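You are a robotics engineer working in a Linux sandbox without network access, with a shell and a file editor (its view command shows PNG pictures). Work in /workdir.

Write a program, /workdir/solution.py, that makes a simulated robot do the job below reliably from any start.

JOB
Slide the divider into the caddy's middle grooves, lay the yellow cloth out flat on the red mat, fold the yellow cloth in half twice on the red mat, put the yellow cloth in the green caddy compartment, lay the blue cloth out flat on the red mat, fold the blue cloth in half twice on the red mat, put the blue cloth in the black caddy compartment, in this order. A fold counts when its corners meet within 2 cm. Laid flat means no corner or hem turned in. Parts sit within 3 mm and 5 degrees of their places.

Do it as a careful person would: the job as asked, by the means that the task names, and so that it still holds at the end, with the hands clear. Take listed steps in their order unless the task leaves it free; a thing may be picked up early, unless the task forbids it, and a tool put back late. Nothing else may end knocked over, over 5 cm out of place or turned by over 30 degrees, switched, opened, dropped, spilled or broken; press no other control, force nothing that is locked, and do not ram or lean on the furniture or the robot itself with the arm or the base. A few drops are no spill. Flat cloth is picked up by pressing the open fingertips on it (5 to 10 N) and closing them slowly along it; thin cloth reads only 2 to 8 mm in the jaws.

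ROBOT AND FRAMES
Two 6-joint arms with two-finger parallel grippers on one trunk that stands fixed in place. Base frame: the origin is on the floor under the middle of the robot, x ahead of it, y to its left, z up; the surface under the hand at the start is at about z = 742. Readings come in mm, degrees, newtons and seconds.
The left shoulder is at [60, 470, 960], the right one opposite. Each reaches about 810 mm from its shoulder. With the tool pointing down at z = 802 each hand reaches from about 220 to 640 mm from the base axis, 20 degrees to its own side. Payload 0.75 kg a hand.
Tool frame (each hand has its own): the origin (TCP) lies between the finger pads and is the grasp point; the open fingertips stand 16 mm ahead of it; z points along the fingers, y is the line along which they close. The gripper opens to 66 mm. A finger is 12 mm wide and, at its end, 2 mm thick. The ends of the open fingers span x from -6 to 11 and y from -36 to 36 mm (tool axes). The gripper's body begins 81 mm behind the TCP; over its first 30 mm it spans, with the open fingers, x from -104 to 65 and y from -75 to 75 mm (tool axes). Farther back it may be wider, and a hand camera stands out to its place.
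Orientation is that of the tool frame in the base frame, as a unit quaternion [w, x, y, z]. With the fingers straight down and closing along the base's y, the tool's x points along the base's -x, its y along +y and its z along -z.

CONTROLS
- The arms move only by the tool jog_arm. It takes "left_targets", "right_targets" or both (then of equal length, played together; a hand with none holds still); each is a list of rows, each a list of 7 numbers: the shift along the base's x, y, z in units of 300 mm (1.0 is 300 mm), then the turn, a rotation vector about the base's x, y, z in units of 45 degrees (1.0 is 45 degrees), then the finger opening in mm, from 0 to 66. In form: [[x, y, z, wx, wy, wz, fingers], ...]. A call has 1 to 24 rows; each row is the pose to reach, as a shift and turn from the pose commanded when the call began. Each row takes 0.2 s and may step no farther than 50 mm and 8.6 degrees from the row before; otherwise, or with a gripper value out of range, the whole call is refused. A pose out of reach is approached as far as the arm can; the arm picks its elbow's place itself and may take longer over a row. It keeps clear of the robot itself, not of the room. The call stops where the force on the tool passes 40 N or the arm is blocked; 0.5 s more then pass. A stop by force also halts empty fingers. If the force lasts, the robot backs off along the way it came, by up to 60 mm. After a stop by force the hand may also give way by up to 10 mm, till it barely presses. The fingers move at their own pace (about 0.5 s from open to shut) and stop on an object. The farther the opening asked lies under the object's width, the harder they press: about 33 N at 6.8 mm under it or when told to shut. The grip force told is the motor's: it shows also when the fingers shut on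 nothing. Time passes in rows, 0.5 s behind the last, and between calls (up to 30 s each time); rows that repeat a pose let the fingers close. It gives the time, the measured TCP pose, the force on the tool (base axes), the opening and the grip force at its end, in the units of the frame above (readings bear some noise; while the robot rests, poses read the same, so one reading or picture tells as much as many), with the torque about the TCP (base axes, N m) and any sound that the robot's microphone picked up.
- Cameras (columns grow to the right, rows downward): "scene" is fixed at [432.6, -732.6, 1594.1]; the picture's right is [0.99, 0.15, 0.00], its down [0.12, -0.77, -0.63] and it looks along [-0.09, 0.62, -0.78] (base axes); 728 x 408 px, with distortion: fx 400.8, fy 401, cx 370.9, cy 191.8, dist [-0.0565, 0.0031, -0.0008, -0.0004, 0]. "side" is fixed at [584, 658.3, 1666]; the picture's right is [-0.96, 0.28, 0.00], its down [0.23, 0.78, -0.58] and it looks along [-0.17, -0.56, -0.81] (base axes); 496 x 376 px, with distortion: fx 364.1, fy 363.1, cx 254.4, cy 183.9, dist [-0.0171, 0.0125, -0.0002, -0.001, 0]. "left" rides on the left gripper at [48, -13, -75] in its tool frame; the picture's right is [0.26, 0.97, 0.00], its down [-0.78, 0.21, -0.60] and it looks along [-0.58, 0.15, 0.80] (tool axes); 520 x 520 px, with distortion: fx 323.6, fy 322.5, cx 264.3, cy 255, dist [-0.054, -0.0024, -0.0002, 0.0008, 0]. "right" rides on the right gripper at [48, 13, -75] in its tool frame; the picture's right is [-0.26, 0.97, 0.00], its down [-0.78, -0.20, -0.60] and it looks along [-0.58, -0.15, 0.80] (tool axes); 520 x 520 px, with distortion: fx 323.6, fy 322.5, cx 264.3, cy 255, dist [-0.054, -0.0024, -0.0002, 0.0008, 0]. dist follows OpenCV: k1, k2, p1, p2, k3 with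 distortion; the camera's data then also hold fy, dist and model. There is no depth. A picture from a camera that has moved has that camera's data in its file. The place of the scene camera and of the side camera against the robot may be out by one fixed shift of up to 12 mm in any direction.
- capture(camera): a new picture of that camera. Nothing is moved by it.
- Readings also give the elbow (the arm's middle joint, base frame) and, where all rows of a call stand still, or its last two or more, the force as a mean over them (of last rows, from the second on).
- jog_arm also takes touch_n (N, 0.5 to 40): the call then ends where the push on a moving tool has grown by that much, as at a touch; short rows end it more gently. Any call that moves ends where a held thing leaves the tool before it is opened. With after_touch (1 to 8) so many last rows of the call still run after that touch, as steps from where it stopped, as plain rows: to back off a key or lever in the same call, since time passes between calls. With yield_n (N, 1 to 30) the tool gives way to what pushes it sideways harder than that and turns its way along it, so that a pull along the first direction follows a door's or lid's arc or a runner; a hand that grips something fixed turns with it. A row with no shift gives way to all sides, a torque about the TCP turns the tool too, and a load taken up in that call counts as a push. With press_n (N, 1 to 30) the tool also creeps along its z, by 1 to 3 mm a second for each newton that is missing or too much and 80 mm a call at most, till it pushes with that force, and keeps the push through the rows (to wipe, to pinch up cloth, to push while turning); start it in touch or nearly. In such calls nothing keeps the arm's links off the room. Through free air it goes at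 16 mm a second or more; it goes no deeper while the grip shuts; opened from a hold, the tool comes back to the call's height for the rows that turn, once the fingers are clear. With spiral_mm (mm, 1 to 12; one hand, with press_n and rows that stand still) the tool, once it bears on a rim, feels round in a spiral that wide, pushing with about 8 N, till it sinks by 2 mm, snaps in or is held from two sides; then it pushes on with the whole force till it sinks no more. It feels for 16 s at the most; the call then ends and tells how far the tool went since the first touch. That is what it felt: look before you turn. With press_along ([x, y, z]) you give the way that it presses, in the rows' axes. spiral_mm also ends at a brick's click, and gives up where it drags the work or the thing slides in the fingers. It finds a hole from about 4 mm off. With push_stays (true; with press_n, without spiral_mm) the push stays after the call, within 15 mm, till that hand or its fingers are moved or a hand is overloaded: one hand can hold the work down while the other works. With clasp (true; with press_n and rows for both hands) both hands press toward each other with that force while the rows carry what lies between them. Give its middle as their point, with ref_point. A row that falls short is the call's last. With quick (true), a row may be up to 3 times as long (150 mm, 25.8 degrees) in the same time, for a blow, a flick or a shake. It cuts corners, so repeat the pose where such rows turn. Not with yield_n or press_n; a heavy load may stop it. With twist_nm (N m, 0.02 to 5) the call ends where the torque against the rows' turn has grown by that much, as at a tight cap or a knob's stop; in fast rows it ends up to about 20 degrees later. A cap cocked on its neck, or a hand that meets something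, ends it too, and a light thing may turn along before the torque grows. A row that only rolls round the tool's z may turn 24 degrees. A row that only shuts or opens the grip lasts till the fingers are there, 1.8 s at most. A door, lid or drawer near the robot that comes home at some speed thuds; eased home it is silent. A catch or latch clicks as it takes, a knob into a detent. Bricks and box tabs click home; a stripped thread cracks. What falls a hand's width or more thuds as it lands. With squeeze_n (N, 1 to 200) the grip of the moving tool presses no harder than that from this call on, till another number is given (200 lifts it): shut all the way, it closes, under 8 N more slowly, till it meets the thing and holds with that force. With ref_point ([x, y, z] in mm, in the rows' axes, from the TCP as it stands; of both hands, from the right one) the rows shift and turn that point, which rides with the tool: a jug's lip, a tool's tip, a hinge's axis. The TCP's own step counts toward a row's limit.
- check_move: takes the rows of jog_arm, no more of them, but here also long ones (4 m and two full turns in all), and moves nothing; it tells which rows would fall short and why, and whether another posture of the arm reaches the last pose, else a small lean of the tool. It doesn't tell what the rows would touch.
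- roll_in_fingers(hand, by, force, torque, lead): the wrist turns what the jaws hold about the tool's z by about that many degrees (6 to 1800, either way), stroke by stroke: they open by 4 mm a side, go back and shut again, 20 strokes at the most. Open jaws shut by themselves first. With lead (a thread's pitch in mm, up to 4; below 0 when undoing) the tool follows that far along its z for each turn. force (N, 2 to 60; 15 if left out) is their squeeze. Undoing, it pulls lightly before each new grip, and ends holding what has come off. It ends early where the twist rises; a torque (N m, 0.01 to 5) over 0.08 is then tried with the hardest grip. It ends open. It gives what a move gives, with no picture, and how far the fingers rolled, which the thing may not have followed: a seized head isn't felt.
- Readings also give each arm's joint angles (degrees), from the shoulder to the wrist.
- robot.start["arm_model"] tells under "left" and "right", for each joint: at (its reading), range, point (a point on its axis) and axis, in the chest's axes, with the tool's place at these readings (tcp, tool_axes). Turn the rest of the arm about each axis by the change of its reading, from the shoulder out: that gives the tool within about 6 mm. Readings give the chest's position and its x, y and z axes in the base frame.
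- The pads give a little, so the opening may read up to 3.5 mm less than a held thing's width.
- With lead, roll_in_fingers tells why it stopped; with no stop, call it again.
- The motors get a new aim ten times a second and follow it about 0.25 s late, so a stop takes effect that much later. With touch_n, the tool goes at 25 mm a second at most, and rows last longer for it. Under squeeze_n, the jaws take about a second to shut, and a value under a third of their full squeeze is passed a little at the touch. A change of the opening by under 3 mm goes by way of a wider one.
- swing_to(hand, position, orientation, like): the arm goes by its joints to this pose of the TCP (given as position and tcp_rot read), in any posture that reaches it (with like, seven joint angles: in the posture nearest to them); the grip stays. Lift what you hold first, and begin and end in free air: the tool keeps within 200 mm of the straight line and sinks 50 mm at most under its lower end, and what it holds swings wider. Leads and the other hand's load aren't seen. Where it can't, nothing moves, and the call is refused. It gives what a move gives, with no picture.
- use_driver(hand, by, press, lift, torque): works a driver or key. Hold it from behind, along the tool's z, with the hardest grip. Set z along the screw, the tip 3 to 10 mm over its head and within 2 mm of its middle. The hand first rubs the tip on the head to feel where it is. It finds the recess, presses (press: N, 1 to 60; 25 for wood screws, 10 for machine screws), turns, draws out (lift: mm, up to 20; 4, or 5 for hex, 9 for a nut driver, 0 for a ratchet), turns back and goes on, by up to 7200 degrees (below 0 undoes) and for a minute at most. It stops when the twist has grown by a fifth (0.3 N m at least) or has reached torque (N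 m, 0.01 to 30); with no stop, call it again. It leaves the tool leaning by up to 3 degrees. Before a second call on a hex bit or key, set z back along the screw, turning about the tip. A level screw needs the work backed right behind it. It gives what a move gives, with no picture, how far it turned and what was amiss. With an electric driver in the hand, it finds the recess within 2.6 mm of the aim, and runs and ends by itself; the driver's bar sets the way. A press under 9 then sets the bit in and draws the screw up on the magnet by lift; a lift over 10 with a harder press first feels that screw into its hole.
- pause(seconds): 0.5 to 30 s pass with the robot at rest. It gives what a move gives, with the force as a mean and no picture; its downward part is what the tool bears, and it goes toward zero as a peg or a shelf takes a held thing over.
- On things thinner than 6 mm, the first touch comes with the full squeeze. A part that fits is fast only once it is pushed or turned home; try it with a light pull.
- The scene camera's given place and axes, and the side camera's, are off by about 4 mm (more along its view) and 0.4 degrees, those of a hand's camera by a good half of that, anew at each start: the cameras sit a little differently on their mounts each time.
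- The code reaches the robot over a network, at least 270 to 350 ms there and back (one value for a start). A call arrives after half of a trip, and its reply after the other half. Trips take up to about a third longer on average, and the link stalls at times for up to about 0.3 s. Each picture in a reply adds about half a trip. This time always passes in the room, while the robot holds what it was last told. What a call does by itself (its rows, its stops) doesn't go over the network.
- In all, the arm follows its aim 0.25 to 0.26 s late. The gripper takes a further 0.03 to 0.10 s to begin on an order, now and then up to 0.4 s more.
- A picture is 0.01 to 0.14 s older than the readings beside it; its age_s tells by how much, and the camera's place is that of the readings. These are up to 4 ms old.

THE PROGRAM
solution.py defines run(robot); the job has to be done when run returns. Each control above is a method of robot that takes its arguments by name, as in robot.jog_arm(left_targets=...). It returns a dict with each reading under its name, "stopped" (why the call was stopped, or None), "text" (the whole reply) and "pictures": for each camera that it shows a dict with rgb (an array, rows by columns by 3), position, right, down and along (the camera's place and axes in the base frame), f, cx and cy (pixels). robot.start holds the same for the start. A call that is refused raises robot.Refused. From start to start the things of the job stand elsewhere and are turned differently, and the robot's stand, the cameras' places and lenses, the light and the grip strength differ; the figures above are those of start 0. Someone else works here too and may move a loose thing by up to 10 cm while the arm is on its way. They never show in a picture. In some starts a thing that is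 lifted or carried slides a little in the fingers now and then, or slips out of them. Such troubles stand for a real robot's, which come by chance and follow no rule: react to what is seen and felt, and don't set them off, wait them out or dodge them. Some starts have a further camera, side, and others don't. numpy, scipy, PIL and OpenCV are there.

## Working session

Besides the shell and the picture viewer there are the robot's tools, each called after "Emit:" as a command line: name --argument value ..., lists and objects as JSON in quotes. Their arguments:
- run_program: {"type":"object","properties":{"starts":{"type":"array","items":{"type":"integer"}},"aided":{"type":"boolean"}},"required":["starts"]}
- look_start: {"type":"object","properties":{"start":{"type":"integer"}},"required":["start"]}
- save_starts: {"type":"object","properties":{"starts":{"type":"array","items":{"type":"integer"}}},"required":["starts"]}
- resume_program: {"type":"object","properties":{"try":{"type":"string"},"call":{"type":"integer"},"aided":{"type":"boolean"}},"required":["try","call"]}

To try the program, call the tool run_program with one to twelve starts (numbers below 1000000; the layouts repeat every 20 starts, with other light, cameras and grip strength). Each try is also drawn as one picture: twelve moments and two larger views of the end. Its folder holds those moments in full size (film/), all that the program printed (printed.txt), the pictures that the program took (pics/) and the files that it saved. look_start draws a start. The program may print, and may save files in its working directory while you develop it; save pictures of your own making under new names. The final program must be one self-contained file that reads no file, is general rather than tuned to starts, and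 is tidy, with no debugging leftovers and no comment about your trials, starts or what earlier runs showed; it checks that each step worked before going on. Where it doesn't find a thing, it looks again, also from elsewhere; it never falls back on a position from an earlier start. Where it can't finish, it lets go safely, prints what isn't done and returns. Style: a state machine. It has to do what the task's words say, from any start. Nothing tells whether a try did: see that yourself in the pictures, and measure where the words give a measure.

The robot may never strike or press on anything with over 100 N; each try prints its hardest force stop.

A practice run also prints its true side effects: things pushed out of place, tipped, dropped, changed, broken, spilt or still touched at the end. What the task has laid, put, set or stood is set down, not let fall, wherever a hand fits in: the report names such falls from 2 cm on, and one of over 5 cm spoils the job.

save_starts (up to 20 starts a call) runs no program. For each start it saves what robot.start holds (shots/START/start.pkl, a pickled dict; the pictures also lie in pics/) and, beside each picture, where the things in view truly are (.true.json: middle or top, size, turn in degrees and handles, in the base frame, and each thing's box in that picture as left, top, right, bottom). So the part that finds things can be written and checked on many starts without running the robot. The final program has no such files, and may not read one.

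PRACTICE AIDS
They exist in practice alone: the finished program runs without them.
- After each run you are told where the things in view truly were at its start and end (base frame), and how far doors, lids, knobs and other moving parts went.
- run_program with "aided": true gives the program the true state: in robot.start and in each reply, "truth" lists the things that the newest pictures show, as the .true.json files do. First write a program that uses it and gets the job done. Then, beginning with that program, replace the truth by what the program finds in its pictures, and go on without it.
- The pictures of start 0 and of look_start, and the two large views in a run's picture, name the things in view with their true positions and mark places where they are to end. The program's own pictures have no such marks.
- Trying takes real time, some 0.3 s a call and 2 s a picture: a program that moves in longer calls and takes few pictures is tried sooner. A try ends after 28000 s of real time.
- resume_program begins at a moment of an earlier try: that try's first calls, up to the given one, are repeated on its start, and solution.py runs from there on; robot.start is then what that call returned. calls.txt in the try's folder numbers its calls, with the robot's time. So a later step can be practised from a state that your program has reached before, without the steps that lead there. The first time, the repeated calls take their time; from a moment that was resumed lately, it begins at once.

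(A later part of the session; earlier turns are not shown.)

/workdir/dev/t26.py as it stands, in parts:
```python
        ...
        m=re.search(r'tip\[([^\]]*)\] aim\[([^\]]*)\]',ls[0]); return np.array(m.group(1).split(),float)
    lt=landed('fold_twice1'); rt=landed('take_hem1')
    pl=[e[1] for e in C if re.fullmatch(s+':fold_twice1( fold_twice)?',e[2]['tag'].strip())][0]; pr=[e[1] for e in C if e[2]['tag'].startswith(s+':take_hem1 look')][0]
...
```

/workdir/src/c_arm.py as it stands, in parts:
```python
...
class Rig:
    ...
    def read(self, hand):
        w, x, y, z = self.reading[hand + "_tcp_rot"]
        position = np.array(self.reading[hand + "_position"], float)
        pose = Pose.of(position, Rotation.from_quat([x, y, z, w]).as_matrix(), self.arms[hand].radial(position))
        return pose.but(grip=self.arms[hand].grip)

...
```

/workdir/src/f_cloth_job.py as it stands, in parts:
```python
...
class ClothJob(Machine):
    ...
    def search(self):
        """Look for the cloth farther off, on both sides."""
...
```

```bash
cd /workdir; cat dev/e25.py dev/hook.py dev/build.sh dev/fl.sh; cat dev/e24.py; diff /tmp/src_030/f_cloth_job.py src/f_cloth_job.py | head -150
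```

```text
_tidy = ClothJob.is_tidy
def is_tidy(self, tip, floor):
    t = Folded(self.chart).tips
    self.rig.robot.tag = ' corner %d %.0f ' % (tip, floor + 5) + ' '.join('%.1f' % v for v in t.ravel())
    out = _tidy(self, tip, floor); self.rig.robot.tag = ''
    return out
ClothJob.is_tidy = is_tidy
_stowed = ClothJob.check_stowed
def check_stowed(self):
    out = _stowed(self)
    return 'done' if out == 'fetch' else out
ClothJob.check_stowed = check_stowed
_fold = ClothJob.fold_twice
def fold_twice(self):
    k = K + (self.colour == 'blue') * 2
    V.update(dict(zip(('slant', 'shake'), [(0, 0.6), (25, 0.6), (42, 0.6), (42, 0)][k % 4]))); self.note = tuple(V.values())
    return _fold(self)
ClothJob.fold_twice = fold_twice
_follow = Sling.follow
def follow(self, pairs, step, rest=0):
    out = _follow(self, pairs, step, rest)
    if 'twice' in STATE[0]:
        say('GAP', STATE[0], round(held_gap(self.rig)), round(self.rig.clearance({})))
        if rest: snap(self.rig, list(self.rig.fixed), 'hang')
    return out
Sling.follow = follow
_pinch = pinch
def pinch(rig, poses, shifts=None, press=7):
    out = _pinch(rig, poses, shifts, press)
    say('PINCH', STATE[0], out, [(h, rig.opening(h), rig.squeeze(h), (rig.pose(h).tip - poses[h].tip).round(1).tolist()) for h in poses])
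    if re.search('twice|packet', STATE[0]): snap(rig, list(poses), 'shut')
    return out
def experiment(robot):
    global CLOCK, K; CLOCK = 1000; K = start_number(robot) % 12
    _run(robot)


# ---- development hooks
import pickle, time, traceback, os, json, glob, sys
np.set_printoptions(suppress=True, precision=1, linewidth=170)
STATE = ['start']
def stack_tag():
    names = []; f = sys._getframe(1)
    while f:
        names.append(f.f_code.co_name); f = f.f_back
    skip = {'stack_tag', 'call', 'jog', 'move', 'look', 'picture', '_logged_look', '_logged_jog', '_logged_move', 'wrapped', 'work', 'run', 'experiment', '<module>', '<listcomp>', '<dictcomp>', 'snap', 'see_mat', 'take_along_hem', 'lay_by_near_hem', 'slide_by_side', '_run'}
    names = names[:names.index('work')] if 'work' in names else names[:6]
    names = [n for n in names if n not in skip][::-1]
    return STATE[0] + ' ' + '.'.join(names[1:])
class Logged:
    def __init__(s, robot):
        s._r = robot; s.start = robot.start; s.Refused = robot.Refused; s.log = []; s.n = 0; s.t0 = time.time(); s.last = robot.start; s.tag = ''
    def __getattr__(s, name):
        f = getattr(s._r, name)
        def call(**kw):
            t = time.time()
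            rep = f(**kw); s.n += 1; tag = stack_tag() + s.tag
            if name == 'capture':
                s.log.append(('cap', kw['camera'], dict(rep, reading=s.last, tag=tag, n=s.n)))
            else:
                if 'clock' in rep: s.last = rep
                s.log.append((name, kw, dict(rep, tag=tag, n=s.n, real=time.time() - t)))
            return rep
        return call
def say(*more):
    with open('trace.txt', 'a') as f: print(*more, file=f)
_jog = Rig.jog
def _logged_jog(rig, rows, **k):
    before = rig.reading['clock']; out = _jog(rig, rows, **k); r = rig.reading
    say('#%d %s t=%.1f n%d' % (rig.robot.n, stack_tag(), r['clock'], len(list(rows.values())[0])), (r['stopped'] or '')[:80], 'REACH' if 'out of reach' in r['text'] else '',
        *['| %s tip%s aim%s yaw%.0f lean%s F%s o%.1f g%.0f' % (h[0], rig.pose(h).tip, rig.arms[h].true_of(rows[h][-1]).tip, rig.pose(h).yaw, rig.pose(h).lean.round(), np.array(r[h + '_contact_force']).round(), r[h + '_opening'], r[h + '_gripper_force']) for h in rows])
    return out
Rig.jog = _logged_jog
_move0 = Rig.move
def _logged_move(rig, *a, **k):
    out = _move0(rig, *a, **k)
    if out: say('   MOVE', stack_tag(), out[:200])
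    return out
Rig.move = _logged_move
_look = Rig.look
def _logged_look(self, camera, *a, **k):
    v = _look(self, camera, *a, **k)
    p = self.robot.log[-1][2]['pictures'][camera]
    p['raw'] = {k: p[k] for k in ('position', 'right', 'down', 'along')}
    p['position'] = v.position; p['right'], p['down'], p['along'] = v.axes; p['cast'] = v.cast
    return v
Rig.look = _logged_look
def snap(rig, cams, tag):
    rig.robot.tag = ' ' + tag
    for c in cams: rig.look(c)
    rig.robot.tag = ''
def start_number(robot):
    return int(os.getcwd().split('start')[-1].split('_')[0])
def checkpoint(rig, name, **extra):
    pickle.dump(dict(arms={h: a.__dict__ for h, a in rig.arms.items()}, fixed=rig.fixed, casts=rig.casts, n=rig.robot.n, **extra), open('cp_%s.pkl' % name, 'wb'))
def wrap_states(cls):
    for name in [n for n in cls.LIMITS if hasattr(cls, n)]:
        def make(name, f):
            def wrapped(self):
                STATE[0] = '%s:%s%d' % (getattr(self, 'colour', 'd')[0], name, self.visits[name])
                if self.rig.reading['clock'] > globals().get('CLOCK', 1e9) + (120 if re.search('hem|twice|check|stow|packet', name) else 80 if re.search('fold|comb|turn_out', name) or getattr(self, 'last', '') == 'corner' else 0):
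                    say('== CLOCK'); self.visits[name] = 999; return name
                out = f(self); more = ''
                if name in ('inspect', 'check_once', 'check_twice', 'check_stowed') and self.chart is not None and self.chart.area > 3000:
                    q = Quad(self.chart)
                    more = '%dk %s m%.0f r%.0f' % (self.chart.area // 1000, q.sides.round().astype(int), q.missing.max(), q.ragged) + ('@%d' % q.missing.argmax() if self.chart.area > 83000 else '')
                    if name != 'inspect':
                        fo = Folded(self.chart); more = '%.1fk %s b%s' % (self.chart.area / 1000, fo.sides.round().astype(int), np.round(fo.bulges).astype(int))
                    say('   corners', q.corners.round().tolist(), 'free %.2f' % q.free)
                say('==', STATE[0], '->', out, 't=%.0f real=%.0f' % (self.rig.reading['clock'], time.time() - self.rig.robot.t0), more, self.__dict__.pop('note', ''))
                return out
            return wrapped
        setattr(cls, name, make(name, getattr(cls, name)))
for _c in Machine.__subclasses__(): wrap_states(_c)
_cal = Rig.calibrate
def _logged_cal(rig, mat):
    _cal(rig, mat); say('calibrated', mat.origin, rig.arms['left'].errors, rig.arms['right'].errors, rig.fixed); checkpoint(rig, 'start', mat=mat.__dict__)
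Rig.calibrate = _logged_cal
_run = globals().get('run')
def run(robot):
    robot = Logged(robot)
    try:
        (globals().get('experiment') or _run)(robot)
    except Exception:
        traceback.print_exc(file=open('trace.txt', 'a')); print(traceback.format_exc()[-600:])
    finally:
        for e in robot.log:
            if e[2].get('pictures'):
                e[2]['pictures'] = {c: dict(p, rgb=None, jpg=cv2.imencode('.jpg', np.ascontiguousarray(np.asarray(p['rgb'])[:, :, ::-1]), [cv2.IMWRITE_JPEG_QUALITY, 97, cv2.IMWRITE_JPEG_SAMPLING_FACTOR, cv2.IMWRITE_JPEG_SAMPLING_FACTOR_444])[1]) for c, p in e[2]['pictures'].items()}
        pickle.dump(robot.log, open('log.pkl', 'wb'))
#!/bin/bash
# build.sh [experiment.py ...]: concatenates src (and the hooks with an experiment) into solution.py
cd /workdir
if [ -n "$1" ]; then cat src/*.py dev/hook.py "$@" > solution.py; else cat src/*.py > solution.py; fi
python3 -m py_compile solution.py && date
python3 flow.py "$@" | sed -E 's/np.float64//g; s/np.int64//g; s/I[0-9]+\(([0-9]+)k [^)]*\)/I\1/g; s/ b\[[^]]*\]//g; s/check_once[0-9]+\([^)]*\)/co/g; s/hem([0-9]+)\(\[[^]]*\]\)/hem/g; s/D: find_mat1 find1 grasp1 carry1//; s/check_twice[0-9]+/ct/g; s/\(\(\[[^]]*\], [0-9.]+\)\)//g; s/tail[0-9]+\(\([^)]*, ([0-9]+)\)\)/t\1/g; s/(comb|turn_out)[0-9]+\(\(([0-9]), [^)]*\)\)/\1@\2/g; s/(draw|any|nb|sm|unroll|pull|bare_hem|fold_once|tidy|packet)[0-9]+/\1/g; s/\.0\b//g'
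def closeups(job, spot, z, views, tag):
    rig = job.rig
    for yaw, tilt, dist in views:
        if not rig.move({'right': rig.arms['right'].aiming(at(spot, z), yaw, tilt, dist)}):
            snap(rig, ['right'], 'closeup %s %.0f %.0f %.0f' % (tag, spot[0], spot[1], z))
_check = ClothJob.check_twice
N = [0]
def check_twice(self):
    out = _check(self)
    if self.chart.area > 3000: closeups(self, Folded(self.chart).tips[1], 747, [(45, 40, 165)], 'twice')
    k = K // 2 + N[0]
    V.update(dict(zip(('bite', 'tilt', 'press'), [(36, 5, 7), (36, 2.5, 5), (27, 4, 3)][k % 3])), keep=(K // 2) % 2, skip=N[0] < 2 or K % 2)
    if N[0] >= 3 and K % 2: return 'peel'
    if out == 'peel' and N[0] and self.chart.area < 25000 and Folded(self.chart).sides.max() < 175: return 'take_packet'
    return out
ClothJob.check_twice = check_twice
_stow = ClothJob.stow
def stow(self):
    N[0] += 1
    if not V['skip']: return _stow(self)
    STATE[0] = '%s:relay%d' % (self.colour[0], N[0])
    rig = self.rig; now = rig.pose('right'); inward = toward(now.yaw + self.lies['right']); roll = V['keep'] * (now.lean @ left_of(inward))
    def st(x, h, tilt=0):
        tip = at(self.PACKET + [x, 0], MAT_Z + h); return Pose(tip, 180 - self.lies['right'], (-tilt, -roll), 0).with_tip_at(tip)
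    rig.move({'right': [st(40, 90), st(0, 190), st(-135, 175)]}, step=34, rest=3)
    rig.move({'right': [st(-135, 145), st(0, 70, 5), st(50, 24, 10), st(66, 14, 10)]}, step=22)
    let_go(rig, ['right'], 26, MAT_Z + 12, (8, 0))
    return 'check_twice'
ClothJob.stow = stow
_stowed = ClothJob.check_stowed
def check_stowed(self):
    out = _stowed(self)
    if self.chart.area > 3000: closeups(self, Folded(self.chart).tips[0], 752, [(-30, 5, 200)], 'stowed')
    return 'done' if out == 'fetch' else out
ClothJob.check_stowed = check_stowed
_fold = ClothJob.fold_once
def fold_once(self):
    V.update(shift=[0, 3][K // 3 % 2])
    if self.visits['peel']: return 'done'
    return _fold(self)
ClothJob.fold_once = fold_once
_pinch = pinch
def pinch(rig, poses, shifts=None, press=7):
    out = _pinch(rig, poses, shifts, press)
    say('PINCH', STATE[0], out, [(h, rig.opening(h), rig.squeeze(h), (rig.pose(h).tip - poses[h].tip).round(1).tolist()) for h in poses])
    if re.search('twice|packet', STATE[0]): snap(rig, list(poses), 'shut')
    return out
def experiment(robot):
    global CLOCK, K; CLOCK = 690; K = start_number(robot) % 12
    Job.STEPS = {k: Job.STEPS[k] for k in ('set_divider', 'stow_blue' if K >= 6 else 'stow_yellow')}
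    _run(robot)
ClothJob.LIMITS['peel'] = 1
18c18
<                   check_twice=24, peel=8, take_packet=18, stow=6, check_stowed=4)
---
>                   check_twice=40, tidy=30, peel=8, take_packet=18, stow=6, check_stowed=20)
29c29
<         self.lies, self.two_layers = {}, 0.0
---
>         self.lies, self.two_layers, self.tidied, self.stray = {}, 0.0, 0, None
35a36,40
>     @property
>     def turns_over(self):
>         """Whether the packet has to be turned over for its open side to lie toward the divider."""
>         return self.compartment[0] < self.caddy.origin[0]
> 
130,132d134
<     def held_gap(self):
<         return length(self.rig.pose("left").tip - self.rig.pose("right").tip)
< 
231c233
<             shake(rig, hand)
---
>             shake(rig, [hand])
260c262
<             return "draw_out" if self.drawn < 4 else self.start_again()
---
>             return "draw_out" if self.drawn < (4 if farthest > 250 else 2) else self.start_again()
265c267
<         if opposite and not lay(rig, np.array([282, self.mat.origin[1] + 20]), 90, self.held_gap() + 10, 205, 320):
---
>         if opposite and not Sling(rig, (282, self.mat.origin[1] + 20), 90, 205, 320).lay(held_gap(rig) + 10):
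295,296c297,298
<         span = np.clip(self.held_gap(), CLOTH - 2 * PINCH + 20, CLOTH - 24)
<         lay(self.rig, np.array([598, self.lane]), 90, span, 255, -345)
---
>         span = np.clip(held_gap(self.rig), CLOTH - 2 * PINCH + 20, CLOTH - 24)
>         Sling(self.rig, (598, self.lane), 90, 255, -345).lay(span)
307c309
<         if not lay(self.rig, np.array([284, self.lane]), 90, self.held_gap() + 6, 240, 330):
---
>         if not Sling(self.rig, (284, self.lane), 90, 240, 330).lay(held_gap(self.rig) + 6):
398c400
<     def pinch_surely(self, poses, nudge=(0, 0)):
---
>     def pinch_surely(self, poses, nudge=(0, 0), thickest=7):
404c406
<             poses = {hand: pose for hand, pose in poses.items() if not (rig.holds(hand) and rig.opening(hand) < 7)}
---
>             poses = {hand: pose for hand, pose in poses.items() if not (rig.holds(hand) and rig.opening(hand) < thickest)}
426c428
<                 and lay(rig, np.array([430, 80]), 0, self.held_gap() + 18, 124, 185, 20)):
---
>                 and Sling(rig, (430, 80), 0, 124, 185, (20, 0)).lay(held_gap(rig) + 18)):
450,452c452,454
<         self.crease = Folded(self.chart).middles[3] + V['shift'] * left_of(inward)
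<         pose = line_pinch(self.rig, "right", hem + V['shift'] * left_of(inward) + (22 + 8 * self.bared) * inward, inward)
<         sweep(self.rig, {"right": pose and pose.but(grip=PINCH)}, {"right": (18 if self.bared else 22) * inward})
---
>         self.crease = Folded(self.chart).middles[3]
>         pose = line_pinch(self.rig, "right", hem + 2.5 * left_of(inward) + (22 + 8 * self.bared) * inward, inward)
>         sweep(self.rig, {"right": pose and pose.but(grip=PINCH)}, {"right": (18 if self.bared else 21) * inward})
462c464
<             return line_pinch(rig, "right", hem - 1.5 * inward + V['shift'] * left_of(inward), inward)
---
>             return line_pinch(rig, "right", hem - 1.5 * inward + 2.5 * left_of(inward), inward)
474c476
<                 rig.move({"right": now.but(lean=29 * inward).with_tip_at(at(now.tip[:2] + 8 * inward, MAT_Z + 36))}, step=15)
---
>                 rig.move({"right": now.but(lean=29 * inward).with_tip_at(at(now.tip[:2] + 4 * inward, MAT_Z + 36))}, step=15)
495,499c497,500
<             points = self.chart.outline()[0]
<             edge = points[np.linalg.norm(points - self.crease, axis=1).argmin()]
<             spot = self.crease + ((edge - self.crease) @ inward + 6) * inward
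<             pose = line_pinch(rig, "left", spot, inward, camera_inside=True)
<             return pose and {"left": apart(rig, {"left": pose, "right": held}, ["left"])["left"]}
---
>             points = self.chart.outline()[0] - self.crease
>             edge = [points[np.linalg.norm(points - side * PINCH / 2 * left_of(inward), axis=1).argmin()] for side in (1, -1)]
>             pose = line_pinch(rig, "left", self.crease + (np.mean(edge @ inward) + 3.5) * inward, inward, camera_inside=True)
>             return pose and apart(rig, {"left": pose, "right": held}, ["left"])["left"]
501,503c502,504
<         poses = aim()
<         if poses is None or rig.move({"left": [poses["left"].but(by=at(-away * inward, height))
<                                                for away, height in ((120, 140), (34, 100))]}):
---
>         pose = aim()
>         if pose is None or rig.move({"left": [pose.but(lean=max(pose.lean, 14 * inward, key=length)).with_tip_at(
>                 pose.tip + at(-away * inward, height)) for away, height in ((120, 140), (27, 100))]}):
506c507
<         if not self.pinch_surely(self.chart.area > 300 and aim() or poses, 3 * inward):
---
>         if not self.pinch_surely({"left": self.chart.area > 300 and aim() or pose}, 3 * inward, 10.5):
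508,509c509,510
<         self.two_layers = rig.opening("right")
<         if not lay(rig, self.PACKET + [74, 0], 90, np.clip(self.held_gap() + 20, 148, 160), 124, -220, 10, 1):
---
>         self.two_layers, self.tidied = rig.opening("right"), 0
>         if not Sling(rig, self.PACKET + [74, 0], 90, 124, -220, (10, 10)).lay_doubled(169):
513a515,526
>     def is_tidy(self, tip, floor):
>         """Look closely at the packet's tip where the corners meet, and note where the top one lies."""
>         rig, shape = self.rig, Folded(self.chart)
>         spot, arm = at(shape.tips[tip], floor + 5), rig.arms["right"]
>         sight = heading(self.chart.middle - spot[:2])
>         yaw = arm.radial(spot) + np.clip(sight - arm.radial(spot), -135, 135)
>         rig.move({"right": arm.aiming(spot + at(28 * toward(sight + 52), 0), yaw, 38 if floor == MAT_Z else 34, 190, sight)})
>         offset = shape.top_corner(rig.look("right"), tip, floor + 5)
>         self.stray = spot[:2] + offset, -offset, toward(sight), floor
>         self.note = offset.round().tolist()
>         return length(offset) < 10.5 or self.tidied > 2
> 
517c530,541
<         return "take_packet" if Folded(self.chart).sides.max() < 162 and self.chart.area < 24000 else "peel"
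---
>         if Folded(self.chart).sides.max() > 175 or self.chart.area > 26000:
>             return "peel"
>         return "take_packet" if self.is_tidy(1, MAT_Z) else "tidy"
> 
>     def tidy(self):
>         """Slide the packet's top layer until its corner lies on the others."""
>         corner, shift, inward, floor = self.stray
>         pose = pinch_at(self.rig, "right", corner + 30 * inward, toward(90), 3.0, z=floor + 4)
>         if pose and not self.rig.move({"right": pose.but(by=90 * UP)}):
>             sweep(self.rig, {"right": pose}, {"right": shift})
>         self.tidied += 1
>         return "check_twice" if floor == MAT_Z else "check_stowed"
525c549
<         if corner is None or not self.take({"right": corner}, {"right": toward(0)}, PINCH, 0, 22):
---
>         if corner is None or not self.take({"right": corner}, {"right": toward(0)}, PINCH, 0, 32):
534c558
<         if not V.get('skip'): self.caddy = see_caddy(rig, self.mat, self.caddy)[0] or self.caddy
---
>         self.caddy = see_caddy(rig, self.mat, self.caddy)[0] or self.caddy
536c560
<         pose = edge_pinch(rig, "right", edge, inward, V['bite'], V['tilt'], wrap(90 - heading(inward)))
---
>         pose = edge_pinch(rig, "right", edge, inward, 27, 4, 140 if self.turns_over else -90)
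542,544c566,568
<         if pinch(rig, {"right": pose}, {"right": inward * (pose.grip / 2 + 4)}, V['press']):
<             self.note = V['bite'], V['tilt'], V['press'], V['keep'], rig.opening("right"), self.two_layers
<             if rig.opening("right") > 1.45 + self.two_layers / 2:
---
>         if pinch(rig, {"right": pose}, {"right": inward * (pose.grip / 2 + 4)}, 3):
>             self.note = rig.opening("right"), self.two_layers
>             if rig.opening("right") > 1.25 + self.two_layers / 2:
546c570
<         let_go(rig, ["right"], PINCH, MAT_Z + 8, -20 * inward)
---
>         let_go(rig, ["right"], 30, MAT_Z + 8, -20 * inward)
552,554c576,578
```

```bash
cd /workdir/runs; for s in 234 237 238 242 244; do grep -h "fold_twice1 " 031_start$s/trace.txt | grep -E "touch_down|pinch" | sed -E 's/#[0-9]+ //; s/pinch_surely.//; s/ +/ /g; s/fold_twice1 //' | head -10 | cut -c1-170; echo; done
```

```text
y:fold_twice.pinch.pinch.touch_down t=311.2 n5 | l tip[452.6 77.1 784.2] aim[446.9 80.5 780.7] yaw93 lean[ 0. -0.] F[ 1. -1. 2.] o48.2 g0
y:fold_twice.pinch.pinch.touch_down t=312.8 n4 | l tip[439. 82.9 759.2] aim[438.8 80.7 761.7] yaw93 lean[-0. 0.] F[ 1. -2. 0.] o48.2 g0
y:fold_twice.pinch.pinch.touch_down t=314.3 n3 | l tip[430.1 78.9 745.1] aim[430.7 80.9 742.7] yaw93 lean[-0. -0.] F[ 1. -2. 2.] o48.2 g0
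y:fold_twice.pinch.pinch t=323.3 n14 | l tip[433.7 77.6 743.3] aim[430.1 78.9 745.1] yaw93 lean[ 0. -1.] F[-1. 3. 10.] o8.5 g13
y:fold_twice.pinch.pinch t=324.5 n2 | l tip[433.6 77.6 743.3] aim[433.7 77.6 743.3] yaw93 lean[ 0. -1.] F[-2. 3. 10.] o8.5 g13
y:fold_twice.pinch.pinch t=330.7 n3 | l tip[433.5 77.6 743.3] aim[433.6 77.6 743.3] yaw93 lean[ 0. -1.] F[0. 3. 8.] o7.0 g15
y:fold_twice.pinch.pinch t=336.9 n3 | l tip[432.8 77.2 743.5] aim[433.5 77.6 743.3] yaw93 lean[ 0. -1.] F[-1. 1. 8.] o4.2 g9
b:fold_twice.pinch.pinch.touch_down t=1118.4 n5 | l tip[451. 85.6 783.5] aim[445.9 88.7 780.7] yaw90 lean[ 0. -0.] F[ 1. -0. 2.] o48.3 g0
b:fold_twice.pinch.pinch.touch_down t=1120.0 n4 | l tip[438.2 90.9 760.1] aim[437.8 88.8 761.7] yaw90 lean[-0. 0.] F[ 1. -2. 2.] o48.3 g0
b:fold_twice.pinch.pinch.touch_down t=1121.4 n3 | l tip[430.7 87.7 745.4] aim[429.8 88.9 742.7] yaw90 lean[-0. -0.] F[ 1. -1. 1.] o48.3 g0

y:fold_twice.pinch.pinch.touch_down t=325.8 n5 | l tip[449.5 77.1 782.4] aim[444.7 81. 780.9] yaw90 lean[-0. -0.] F[ 2. -3. 1.] o48.7 g0
y:fold_twice.pinch.pinch.touch_down t=327.5 n4 | l tip[437.2 84.9 754.8] aim[436.7 81.2 761.9] yaw91 lean[-1. 1.] F[ 6. -7. -1.] o48.7 g0
y:fold_twice.pinch.pinch.touch_down t=329.9 n3 | l tip[427.5 79.2 744.1] aim[428.6 81.5 742.9] yaw91 lean[-0. -0.] F[ 6. -5. 1.] o47.6 g0
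y:fold_twice.pinch.pinch t=339.6 n14 | l tip[430.5 73.8 743.7] aim[427.5 79.2 744.1] yaw91 lean[ 1. -1.] F[-2. 2. 10.] o7.3 g3
y:fold_twice.pinch.pinch t=340.9 n2 | l tip[430.5 73.8 743.7] aim[430.5 73.8 743.7] yaw91 lean[ 1. -1.] F[-1. 2. 9.] o7.3 g3
y:fold_twice.pinch.pinch t=343.7 n3 | l tip[431.3 73.8 744. ] aim[430.5 73.8 743.7] yaw91 lean[ 1. -1.] F[ 2. -2. 0.] o1.9 g34
b:fold_twice.pinch.pinch.touch_down t=802.8 n5 | l tip[446.9 79.2 780.1] aim[442.9 78.4 780.9] yaw89 lean[-0. 0.] F[ 4. -4. 0.] o48.1 g0
b:fold_twice.pinch.pinch.touch_down t=804.5 n4 | l tip[436.2 80.7 759.8] aim[434.8 78.7 761.9] yaw89 lean[-0. 0.] F[ 5. -4. -1.] o48.1 g0
b:fold_twice.pinch.pinch.touch_down t=806.0 n3 | l tip[429.1 78. 748. ] aim[426.8 79. 742.9] yaw89 lean[-0. -0.] F[ 3. -1. 1.] o48.1 g0
b:fold_twice.pinch.pinch t=815.3 n14 | l tip[427.2 73.5 744.4] aim[429.1 78. 748. ] yaw89 lean[ 0. -1.] F[-2. 2. 9.] o6.4 g6

y:fold_twice.pinch.pinch.touch_down t=357.8 n5 | l tip[451.1 84.6 785.2] aim[446.5 86.8 780.7] yaw88 lean[ 0. -1.] F[ 2. -0. 2.] o48.0 g0
y:fold_twice.pinch.pinch.touch_down t=359.5 n4 | l tip[440.6 88.6 762.9] aim[438.4 86.9 761.7] yaw88 lean[-0. -0.] F[ 1. -1. 2.] o48.0 g0
y:fold_twice.pinch.pinch.touch_down t=361.2 n4 | l tip[431.3 86. 743.8] aim[430.4 87.1 742.7] yaw88 lean[-0. 0.] F[0. 2. 4.] o47.9 g0
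y:fold_twice.pinch.pinch t=365.7 n14 | l tip[433.8 84.6 743.4] aim[431.3 86. 743.8] yaw88 lean[ 0. -0.] F[ 0. 1. 10.] o6.4 g23
y:fold_twice.pinch.pinch t=367.4 n3 | l tip[433.7 84.4 743.4] aim[433.8 84.6 743.4] yaw88 lean[ 0. -0.] F[ 4. -3. 10.] o8.3 g17
y:fold_twice.pinch.pinch t=369.2 n3 | l tip[432.7 84. 743.5] aim[433.7 84.4 743.4] yaw88 lean[ 0. -0.] F[-1. 2. 9.] o6.6 g22
b:fold_twice.pinch.pinch.touch_down t=781.5 n5 | l tip[450.7 80.1 786. ] aim[443.4 84.1 780.7] yaw91 lean[ 0. -0.] F[ 2. -0. 2.] o48.5 g0
b:fold_twice.pinch.pinch.touch_down t=783.4 n5 | l tip[435.8 85.8 760.1] aim[435.3 84.3 761.7] yaw91 lean[-0. -0.] F[ 1. -1. 2.] o48.5 g0
b:fold_twice.pinch.pinch.touch_down t=785.0 n3 | l tip[427.5 84.4 743.8] aim[427.3 84.5 742.7] yaw91 lean[-0. -0.] F[ 1. -0. 3.] o48.5 g0
b:fold_twice.pinch.pinch t=788.9 n14 | l tip[424.9 82.1 743.3] aim[427.5 84.4 743.8] yaw92 lean[-0. -0.] F[-3. 3. 9.] o9.0 g18

y:fold_twice.pinch.pinch.touch_down t=354.7 n5 | l tip[454.6 77.9 782.8] aim[449.5 80.4 780.9] yaw89 lean[ 0. -0.] F[ 1. -0. 2.] o48.3 g0
y:fold_twice.pinch.pinch.touch_down t=356.3 n4 | l tip[442.8 80.8 762.3] aim[441.5 80.6 761.9] yaw89 lean[-0. -0.] F[ 2. -1. 2.] o48.3 g0
y:fold_twice.pinch.pinch.touch_down t=357.9 n4 | l tip[434.4 80.5 744.6] aim[433.4 80.8 742.9] yaw89 lean[ 0. -0.] F[1. 0. 4.] o48.3 g0
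y:fold_twice.pinch.pinch t=362.6 n14 | l tip[435.1 78.5 744.7] aim[434.4 80.5 744.6] yaw89 lean[ 0. -0.] F[-1. 0. 9.] o8.1 g20
y:fold_twice.pinch.pinch t=363.8 n2 | l tip[435.1 78.4 744.8] aim[435.1 78.5 744.7] yaw89 lean[ 0. -0.] F[0. 0. 9.] o8.0 g20
y:fold_twice.pinch.pinch t=366.0 n3 | l tip[435. 77.9 745.4] aim[435.1 78.4 744.8] yaw89 lean[ 0. -0.] F[-1. -1. 2.] o2.0 g24
b:fold_twice.pinch.pinch.touch_down t=789.4 n5 | l tip[454.2 84.3 783.7] aim[447.5 86.2 780.9] yaw89 lean[ 0. -1.] F[ 1. -1. 1.] o48.8 g0
b:fold_twice.pinch.pinch.touch_down t=791.0 n4 | l tip[440.2 86.4 761.4] aim[439.5 86.3 761.9] yaw89 lean[-0. 0.] F[ 1. -2. 2.] o48.8 g0
b:fold_twice.pinch.pinch.touch_down t=793.0 n3 | l tip[431.7 86. 744.7] aim[431.4 86.4 742.9] yaw89 lean[-0. -0.] F[ 3. -2. 8.] o51.5 g1
b:fold_twice.pinch.pinch t=797.8 n14 | l tip[428.9 82.6 744.7] aim[431.7 86. 744.7] yaw89 lean[-0. -0.] F[ 1. -1. 10.] o1.7 g24

y:fold_twice.pinch.pinch.touch_down t=390.2 n5 | l tip[452. 78.5 779.9] aim[449.5 79.8 780.8] yaw92 lean[-0. -0.] F[ 3. -3. 0.] o47.8 g0
y:fold_twice.pinch.pinch.touch_down t=392.0 n4 | l tip[443.2 80.2 762.4] aim[441.4 80. 761.8] yaw92 lean[0. 0.] F[ 3. -3. 1.] o47.8 g0
y:fold_twice.pinch.pinch.touch_down t=393.7 n4 | l tip[435. 79.3 747.2] aim[433.4 80.2 742.8] yaw92 lean[-0. -0.] F[ 1. -1. 2.] o47.8 g0
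y:fold_twice.pinch.pinch t=402.9 n14 | l tip[435.1 76.6 743.6] aim[435. 79.3 747.2] yaw92 lean[ 0. -0.] F[-3. 3. 9.] o7.3 g14
y:fold_twice.pinch.pinch t=404.3 n2 | l tip[435. 76.6 743.6] aim[435.1 76.6 743.6] yaw92 lean[ 0. -0.] F[-2. 3. 9.] o7.2 g13
y:fold_twice.pinch.pinch t=411.8 n3 | l tip[434.3 76.3 744.5] aim[435. 76.6 743.6] yaw91 lean[ 0. -0.] F[-2. 2. 2.] o1.8 g5
y:fold_twice.pinch.pinch t=413.4 n3 | l tip[434.8 76.5 744.6] aim[434.3 76.3 744.5] yaw91 lean[ 0. -0.] F[-1. 1. 1.] o1.6 g33
b:fold_twice.pinch.pinch.touch_down t=1096.7 n5 | l tip[449.9 79.1 781.6] aim[445.4 80.6 780.8] yaw89 lean[ 1. -1.] F[ 0. -0. 2.] o48.3 g0
b:fold_twice.pinch.pinch.touch_down t=1098.4 n4 | l tip[438.6 80.5 763.4] aim[437.4 80.9 761.8] yaw90 lean[-0. 0.] F[1. 0. 2.] o48.3 g0
b:fold_twice.pinch.pinch.touch_down t=1100.1 n4 | l tip[431.2 81.5 743.3] aim[429.3 81.1 742.8] yaw89 lean[-0. 0.] F[ 3. -2. 6.] o48.3 g0
```

```bash
cd /workdir/dev; cat t26.py t24.py t25.py; cat lib.py; sed -n 1,60p tools.py
```

```text
import sys; sys.path.insert(0,'/workdir/dev')
from lib import *
import re
ims=[]
for a in sys.argv[1:]:
    run='/workdir/runs/%s_start%s'%(a[:3],a[4:7]); s=a[7]; C=caps(run); T=open(run+'/trace.txt').read().split('\n')
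    def landed(st):
        ls=[l for l in T if s+':'+st in l and 'pinch.touch_down' in l][-1:]
        m=re.search(r'tip\[([^\]]*)\] aim\[([^\]]*)\]',ls[0]); return np.array(m.group(1).split(),float)
    lt=landed('fold_twice1'); rt=landed('take_hem1')
    pl=[e[1] for e in C if re.fullmatch(s+':fold_twice1( fold_twice)?',e[2]['tag'].strip())][0]; pr=[e[1] for e in C if e[2]['tag'].startswith(s+':take_hem1 look')][0]
    ps=[e[1] for e in C if re.match(s+':fold_twice1 .*shut',e[2]['tag'])][-1]
    col=[]
    for p,t,z in ((pr,rt,744),(pl,lt,745)):
        im=ortho(p,t[0]-50,t[0]+50,t[1]-40,t[1]+40,z,2.5)[:250,:200]
        for d in (-24,24): cv2.rectangle(im,(85,int(125+2.5*d-2)),(115,int(125+2.5*d+2)),(0,255,0),1)
        col.append(im)
    col.append(cv2.resize(ps['rgb'][190:350,240:400,::-1],(200,200),interpolation=cv2.INTER_CUBIC))
    im=(255*(np.vstack(col)/255.)**0.7).astype(np.uint8); cv2.putText(im,a,(5,20),0,0.7,(0,255,0),2); ims.append(im)
grid(ims,9,'/workdir/pics/o.png')
import sys; sys.path.insert(0,'/workdir/dev')
from lib import *
import re
# world-fixed ortho views of the packet: "run/start:state,state" ... 
ims=[]
for a in sys.argv[3:]:
    r,sts=a.split('@'); run='/workdir/runs/%s_start%s'%tuple(r.split('/')); C=caps(run); mid=None
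    for st in sts.split(','):
        top=[e for e in C if re.search(st+' .*see',e[2]['tag'])]
        if mid is None: mid=Chart(mat_of(run),'yellow' if top[0][2]['tag'][0]=='y' else 'blue',[any_view(*e) for e in top]).middle
        for e in top:
            if e[0]!='right': continue
            v=any_view(*e); g=np.stack(np.meshgrid(np.arange(110,-110,-0.5),np.arange(110,-110,-0.5),indexing='ij'),-1)+mid
            px=v.project(np.c_[g.reshape(-1,2),np.full(g.size//2,747)]).astype(np.float32).reshape(*g.shape[:2],2)
            im=cv2.remap(v.rgb[:,:,::-1].copy(),px,None,cv2.INTER_CUBIC)
            for k in range(20,440,40): cv2.line(im,(0,k),(12,k),(255,255,255),1); cv2.line(im,(428,k),(440,k),(255,255,255),1)
            cv2.putText(im,r+' '+st,(15,20),0,0.6,(0,255,0),2); ims.append(im)
grid(ims,int(sys.argv[1]),'/workdir/pics/o.png',int(sys.argv[2]))
import sys; sys.path.insert(0,'/workdir/dev')
from lib import *
import re
# ortho views from is_tidy pictures: RUN starts tagRegex ncols size
ims=[]
for k in eval(sys.argv[2]):
    run='/workdir/runs/%s_start%d'%(sys.argv[1],k); tr=open(run+'/trace.txt').read()
    for c,p,r in caps(run):
        m=re.search(r' corner (\d) (\d+) (.*)',r['tag'])
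        if m and re.search(sys.argv[3],r['tag']):
            tips=np.array(m.group(3).split(),float).reshape(4,2); mid=tips.mean(0)
            im=ortho(p,mid[0]-100,mid[0]+100,mid[1]-100,mid[1]+100,float(m.group(2)),2.0); im=(255*(im/255.)**0.75).astype(np.uint8)
            cv2.line(im,(10,392),(50,392),(255,255,255),2)
            v=re.findall(r'%s:fold_twice\d -> check.*\((.*)\)'%r['tag'][0],tr)
            cv2.putText(im,'%s %s %s'%(k,r['tag'].split()[0][8:],v[-1] if v else ''),(5,22),0,0.75,(0,255,0),2); ims.append(im)
grid(ims,int(sys.argv[4]),'/workdir/pics/o.png',int(sys.argv[5]))
import glob
for _f in sorted(glob.glob('/workdir/src/*.py')):
    exec(compile(open(_f).read(), _f, 'exec'))
from tools import *
def qmat(q): return Rotation.from_quat([q[1], q[2], q[3], q[0]]).as_matrix()
def truth_of(i):
    d = {}
    for f in glob.glob(f'/workdir/shots/{i % 20}/pics/*.true.json'):
        for t in json.load(open(f))['things']: d[t['name']] = t
    return d
np.set_printoptions(suppress=True, precision=2, linewidth=170)
def view_of(p): return View(p, p.get('cast'))
def fix_casts(run):
    first = {}; out = caps(run)
    for k, p, r in out: p['cast'] = first.setdefault(k, p.get('cast'))
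    return out
def draw_chart(ch, views, scale=0.6, marks=()):
    local = np.stack(np.meshgrid(*map(np.arange, ch.LOW, ch.HIGH), indexing="ij"), axis=-1)
    pts = np.concatenate([ch.mat.world(local), np.full((*local.shape[:2], 1), 743.5)], axis=-1)
    acc = np.zeros((*pts.shape[:2], 3)); W = np.zeros(pts.shape[:2]) + 1e-12
    for v in views:
        px = v.project(pts.reshape(-1, 3)).astype(np.float32).reshape(*pts.shape[:2], 2)
        im = cv2.remap(v.rgb, px, None, cv2.INTER_CUBIC); c = v.colours_at(pts)
        good = (c.is_mat() | c.is_table() | c.is_blue() | (c.blue < -0.5) & (c.bright > 35) | (c.bright > 90))
        w = (v.sharpness_at(pts) * (0.02 * (c.bright > 0) + cv2.GaussianBlur(morph(good, cv2.MORPH_CLOSE, 4).astype(np.float32), (0, 0), 2))) ** 4
        acc += w[..., None] * im; W += w
    im = np.clip(acc / W[..., None] * 1.15, 0, 255).astype(np.uint8)[::-1, ::-1, ::-1].copy()
    def P(xy):
        c = ch.HIGH - 1 - ch.mat.local(xy); return (int(c[1]), int(c[0]))
    if ch.area > 500:
        o, free = ch.outline()
        for p, f in zip(o[::4], free[::4]): cv2.circle(im, P(p), 1, (0, 255, 0) if f else (255, 0, 255), -1)
        for c in ch.corners():
            cv2.circle(im, P(c.tip), 6, (255, 255, 255), 1); cv2.putText(im, '%.0f/%.1f' % (c.angle, c.doubt), P(c.tip - 12 * c.inward), 0, 0.55, (255, 255, 255), 2)
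    for m in marks: cv2.drawMarker(im, P(m), (255, 255, 0), 0, 14, 2)
    return cv2.resize(im, None, fx=scale, fy=scale, interpolation=cv2.INTER_AREA)
def mat_of(run):
    return Frame(**{k: v for k, v in pickle.load(open(sorted(glob.glob(run + '/cp_*.pkl'))[0], 'rb'))['mat'].items() if k != 'axes'})
def hand_view(p, r, hand):
    v = view_of(p); rd = r['reading']; raw = View(dict(p, **p['raw']))
    R = v.axes.T @ raw.axes; pos = v.position + R @ (np.array(rd[hand + '_position']) - raw.position); M = R @ qmat(rd[hand + '_tcp_rot'])
    for part in FINGER_PARTS + [0, rd[hand + '_opening'] / 2 - 1, 0]:
        for side in (1, -1): v.blank_out(pos + part * [1, side, 1] @ M.T)
    return v
def any_view(k, p, r): return hand_view(p, r, k) if k in HANDS else view_of(p)
import pickle, json, glob, os, sys
import numpy as np, cv2
def load(run):
    log = pickle.load(open(run + '/log.pkl', 'rb'))
    for e in log:
        for p in (e[2].get('pictures') or {}).values():
            if p.get('jpg') is not None: p['rgb'] = cv2.imdecode(p['jpg'], 1)[:, :, ::-1]
    return log
def lastrun(k=-1):
    return sorted(glob.glob('/workdir/runs/*'))[k]
def proj(p, P):
    R = np.array([p['right'], p['down'], p['along']])
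    Q = (np.atleast_2d(P) - p['position']) @ R.T
    x = Q[:, :2] / Q[:, 2:]
    r2 = (x ** 2).sum(1, keepdims=True)
    d = p['dist']
    x = x * (1 + d[0] * r2 + d[1] * r2 ** 2)
    out = x * [p['f'], p['fy']] + [p['cx'], p['cy']]
    out[(Q[:, 2] < 5) | (r2[:, 0] > 2.5)] = np.nan
    return out
def rect(c, size, yaw, z, n=30):
    a = np.radians(yaw); u = np.array([np.cos(a), np.sin(a)]) * size[0] / 2; v = np.array([-np.sin(a), np.cos(a)]) * size[1] / 2
    cs = [np.array(c[:2]) + s * u + t * v for s, t in [(1, 1), (1, -1), (-1, -1), (-1, 1), (1, 1)]]
    pts = np.vstack([np.linspace(cs[i], cs[i + 1], n) for i in range(4)])
    return np.c_[pts, np.full(len(pts), z)]
def poly(im, uv, col=(0, 255, 0)):
    for a, b in zip(uv[:-1], uv[1:]):
        if np.isfinite(a).all() and np.isfinite(b).all():
            cv2.line(im, tuple((a * 16).astype(int)), tuple((b * 16).astype(int)), col, 1, cv2.LINE_AA, 4)
def grid(ims, n, path, size=None):
    if size: ims = [cv2.resize(i, (int(i.shape[1] * size / i.shape[0]), size), interpolation=cv2.INTER_AREA if size < i.shape[0] else cv2.INTER_CUBIC) for i in ims]
    H = max(i.shape[0] for i in ims); W = max(i.shape[1] for i in ims)
    ims = [cv2.copyMakeBorder(i, 0, H - i.shape[0], 0, W - i.shape[1], cv2.BORDER_CONSTANT) for i in ims]
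    while len(ims) % n: ims.append(np.zeros_like(ims[0]))
    cv2.imwrite(path, np.vstack([np.hstack(ims[i:i + n]) for i in range(0, len(ims), n)]))
def ortho(p, x0, x1, y0, y1, z=742, s=1.0):
    """top view: up = +x, left = +y"""
    xs = np.arange(x1, x0, -1 / s); ys = np.arange(y1, y0, -1 / s)
    X, Y = np.meshgrid(xs, ys, indexing='ij')
    uv = proj(p, np.c_[X.ravel(), Y.ravel(), np.full(X.size, z)]).astype(np.float32)
    uv = np.nan_to_num(uv, nan=-10).reshape(*X.shape, 2)
    return cv2.remap(p['rgb'][:, :, ::-1].copy(), uv[..., 0], uv[..., 1], cv2.INTER_CUBIC)
def caps(run):
    return [(kw, rep['pictures'][kw], rep) for n, kw, rep in load(run) if n == 'cap']
def sheet(run, n=4, size=390, sel=None, path='/workdir/pics/o.png', sq=True):
    ims = []
    for i, (c, p, rep) in enumerate(caps(run)):
        if sel is not None and i not in sel: continue
        im = p['rgb'][:, :, ::-1].copy()
        if sq and im.shape[1] > im.shape[0]:
            u = proj(p, [[430, 30, 850]])[0, 0]; h = im.shape[0]
            a = int(np.clip(u - h / 2, 0, im.shape[1] - h)); im = im[:, a:a + h].copy()
        cv2.putText(im, '%d %s' % (i, c), (5, 22), 0, 0.7, (0, 255, 0), 2)
        ims.append(im)
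    grid(ims, n, path, size)
if __name__ == '__main__':
    run = sys.argv[1] if len(sys.argv) > 1 and sys.argv[1] != '-' else lastrun()
    sheet(run, int(sys.argv[2]) if len(sys.argv) > 2 else 4, int(sys.argv[3]) if len(sys.argv) > 3 else 390, eval(sys.argv[4]) if len(sys.argv) > 4 else None)
```

```bash
cd /workdir/runs; for d in 029_start* 030_start*; do echo -n "$d: "; python3 - $d <<'E'
import sys,re,numpy as np
T=open(sys.argv[1]+'/trace.txt').read().split('\n')
L=[l for l in T if ':fold_twice1 ' in l and l.startswith('#')]
def v(l,k): return np.array(re.search(k+r'\[([^\]]*)\]',l).group(1).split(),float)
td=[l for l in L if 'touch_down' in l]
if not td: print(); sys.exit()
out=[]
aim=None
for l in L:
    if 'touch_down' in l: aim=v(l,'aim')
    elif 'unpinch' in l: out.append('UN')
    elif 'pinch' in l: out.append('%s %s'%((v(l,'tip')-aim)[:2].round(1), re.search(r'o[\d.]+ g\d+',l).group(0)) if 'n14' in l else re.search(r'o[\d.]+ g\d+',l).group(0))
    elif 'lay' in l:
        t=re.findall(r'tip\[([^\]]*)\]',l); a,b=[np.array(x.split(),float) for x in t]
        out.append('gap%.0f %s'%(np.linalg.norm(a-b),re.findall(r' o([\d.]+)',l)))
print(' | '.join(out))
E
done
```

```text
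029_start182: 
029_start205: 
029_start210: [-0.3 -1.5] o8.5 g18 | o8.5 g19 | o8.2 g14 | o7.9 g18 | UN | UN | [ 6.6 -1. ] o8.1 g5 | o8.1 g5 | o2.2 g5 | o1.5 g21 | gap149 ['1.5', '1.5'] | gap152 ['1.5', '1.5']
029_start211: 
029_start212: 
029_start213: 
029_start214: 
029_start215: [-1.1 -2.5] o8.3 g6 | o8.2 g6 | o6.9 g14 | o6.5 g16 | gap131 ['1.9', '1.6'] | gap133 ['1.9', '1.6']
029_start216: 
029_start219: [ 3.7 -0.9] o8.3 g0 | o2.1 g12 | o1.9 g22 | gap148 ['1.9', '1.9'] | gap147 ['1.9', '1.9']
029_start220: [ 4.3 -0.9] o6.9 g5 | o4.4 g11 | o2.1 g33 | gap142 ['1.7', '1.3'] | gap145 ['1.7', '1.3']
029_start221: 
030_start222: [ 1.  -6.1] o8.8 g13 | o8.8 g12 | o2.5 g4 | o1.8 g32 | gap141 ['1.7', '1.5'] | gap142 ['1.7', '1.5']
030_start223: [-2.5 -3.4] o6.1 g24 | o7.4 g16 | o8.1 g17 | UN | UN | [6.9 0.7] o5.4 g4 | o0.3 g28 | UN | UN | [-1.7 -3.5] o6.3 g22 | o6.9 g17 | o7.7 g18 | UN | UN | UN | UN
030_start224: [-3.4 -4.6] o8.6 g21 | o8.6 g21 | o2.5 g8 | o1.8 g33 | gap147 ['1.8', '1.6'] | gap145 ['1.8', '1.6']
030_start225: [-2.3 -4.8] o6.7 g22 | o8.8 g16 | o6.7 g24 | gap146 ['2.0', '1.8'] | gap145 ['2.3', '1.8']
030_start226: [-1.6 -4.5] o5.6 g21 | o1.8 g28 | gap145 ['1.8', '1.5'] | gap146 ['1.8', '1.4']
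030_start227: [-2.  -5.4] o7.4 g20 | o7.4 g19 | o2.5 g11 | o2.2 g26 | gap146 ['2.2', '1.7'] | gap145 ['2.2', '1.7']
030_start228: [ 0.4 -3.3] o7.9 g19 | o7.9 g19 | o7.9 g18 | o8.2 g15 | UN | UN | [ 3.6 -3.8] o3.8 g7 | o3.0 g20 | gap139 ['1.9', '1.3'] | gap137 ['1.9', '1.3']
030_start229: [ 1.4 -2.3] o1.7 g33 | gap152 ['1.6', '1.4'] | gap149 ['1.9', '1.4']
030_start230: [ 2.5 -3.2] o8.4 g23 | o8.3 g22 | o8.1 g27 | o7.6 g28 | UN | UN | [ 4.6 -4.2] o7.3 g22 | o2.2 g8 | o1.7 g29 | gap148 ['1.7', '1.6'] | gap146 ['1.7', '1.6']
030_start231: [ 4.9 -2.5] o5.1 g4 | o2.2 g21 | gap151 ['1.9', '1.6'] | gap152 ['1.9', '1.6']
030_start232: [ 4.2 -2.1] o8.3 g0 | o2.1 g27 | gap143 ['2.1', '1.8'] | gap146 ['2.1', '1.8']
030_start233: [ 0.3 -1.4] o8.3 g18 | o8.3 g18 | o1.9 g10 | o1.7 g33 | gap151 ['1.7', '1.5'] | gap152 ['1.6', '1.5']
```

```bash
cd /workdir/dev; rm -f ../pics/o.png; python3 t24.py 5 330 029/210@check_twice1 029/219@check_twice1 029/220@check_twice1 030/222@check_twice1 030/223@check_twice1 030/224@check_twice1 030/228@check_twice1 030/229@check_twice1 030/230@check_twice1 030/231@check_twice1 2>&1 | tail -3
```

```text
    if mid is None: mid=Chart(mat_of(run),'yellow' if top[0][2]['tag'][0]=='y' else 'blue',[any_view(*e) for e in top]).middle
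                                                      ~~~^^^
IndexError: list index out of range
```

```bash
cd /workdir/dev; cat show.py; rm -f ../pics/o.png; python3 show.py 031 "[234,237,238,242]" "y:take_hem1 look,y:take_hem1 *$,y:fold_twice1 *$" 4 470 2>&1 | tail -3
```

```text
import sys; sys.path.insert(0,'/workdir/dev')
from lib import *
def pics(run, pats, cams=None, half=330, centre=(450,20,880)):
    out=[]
    for k,p,r in caps(run):
        if any(re.search(t, r['tag']) for t in pats) and (cams is None or k in cams):
            im=p['rgb'][:,:,::-1].copy()
            if k in('scene','side'):
                u,v=proj(p,[centre])[0]; h=int(half*p['f']/np.linalg.norm(np.array(centre)-p['position']))
                im=cv2.getRectSubPix(im,(2*h,2*h),(float(u),float(v))); im=cv2.resize(im,(520,520),interpolation=cv2.INTER_CUBIC)
            cv2.putText(im,'%s %s %s'%(run.split('start')[-1],k[:2],r['tag']),(5,28),0,0.95,(0,255,0),2)
            out.append(im)
    return out
import re
if __name__=='__main__':
    ims=[]
    for k in eval(sys.argv[2]):
        ims+=pics('/workdir/runs/%s_start%d'%(sys.argv[1],k),sys.argv[3].split(','),sys.argv[6].split(',') if len(sys.argv)>6 else None)
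    grid(ims,int(sys.argv[4]),'/workdir/pics/o.png',int(sys.argv[5]))
```

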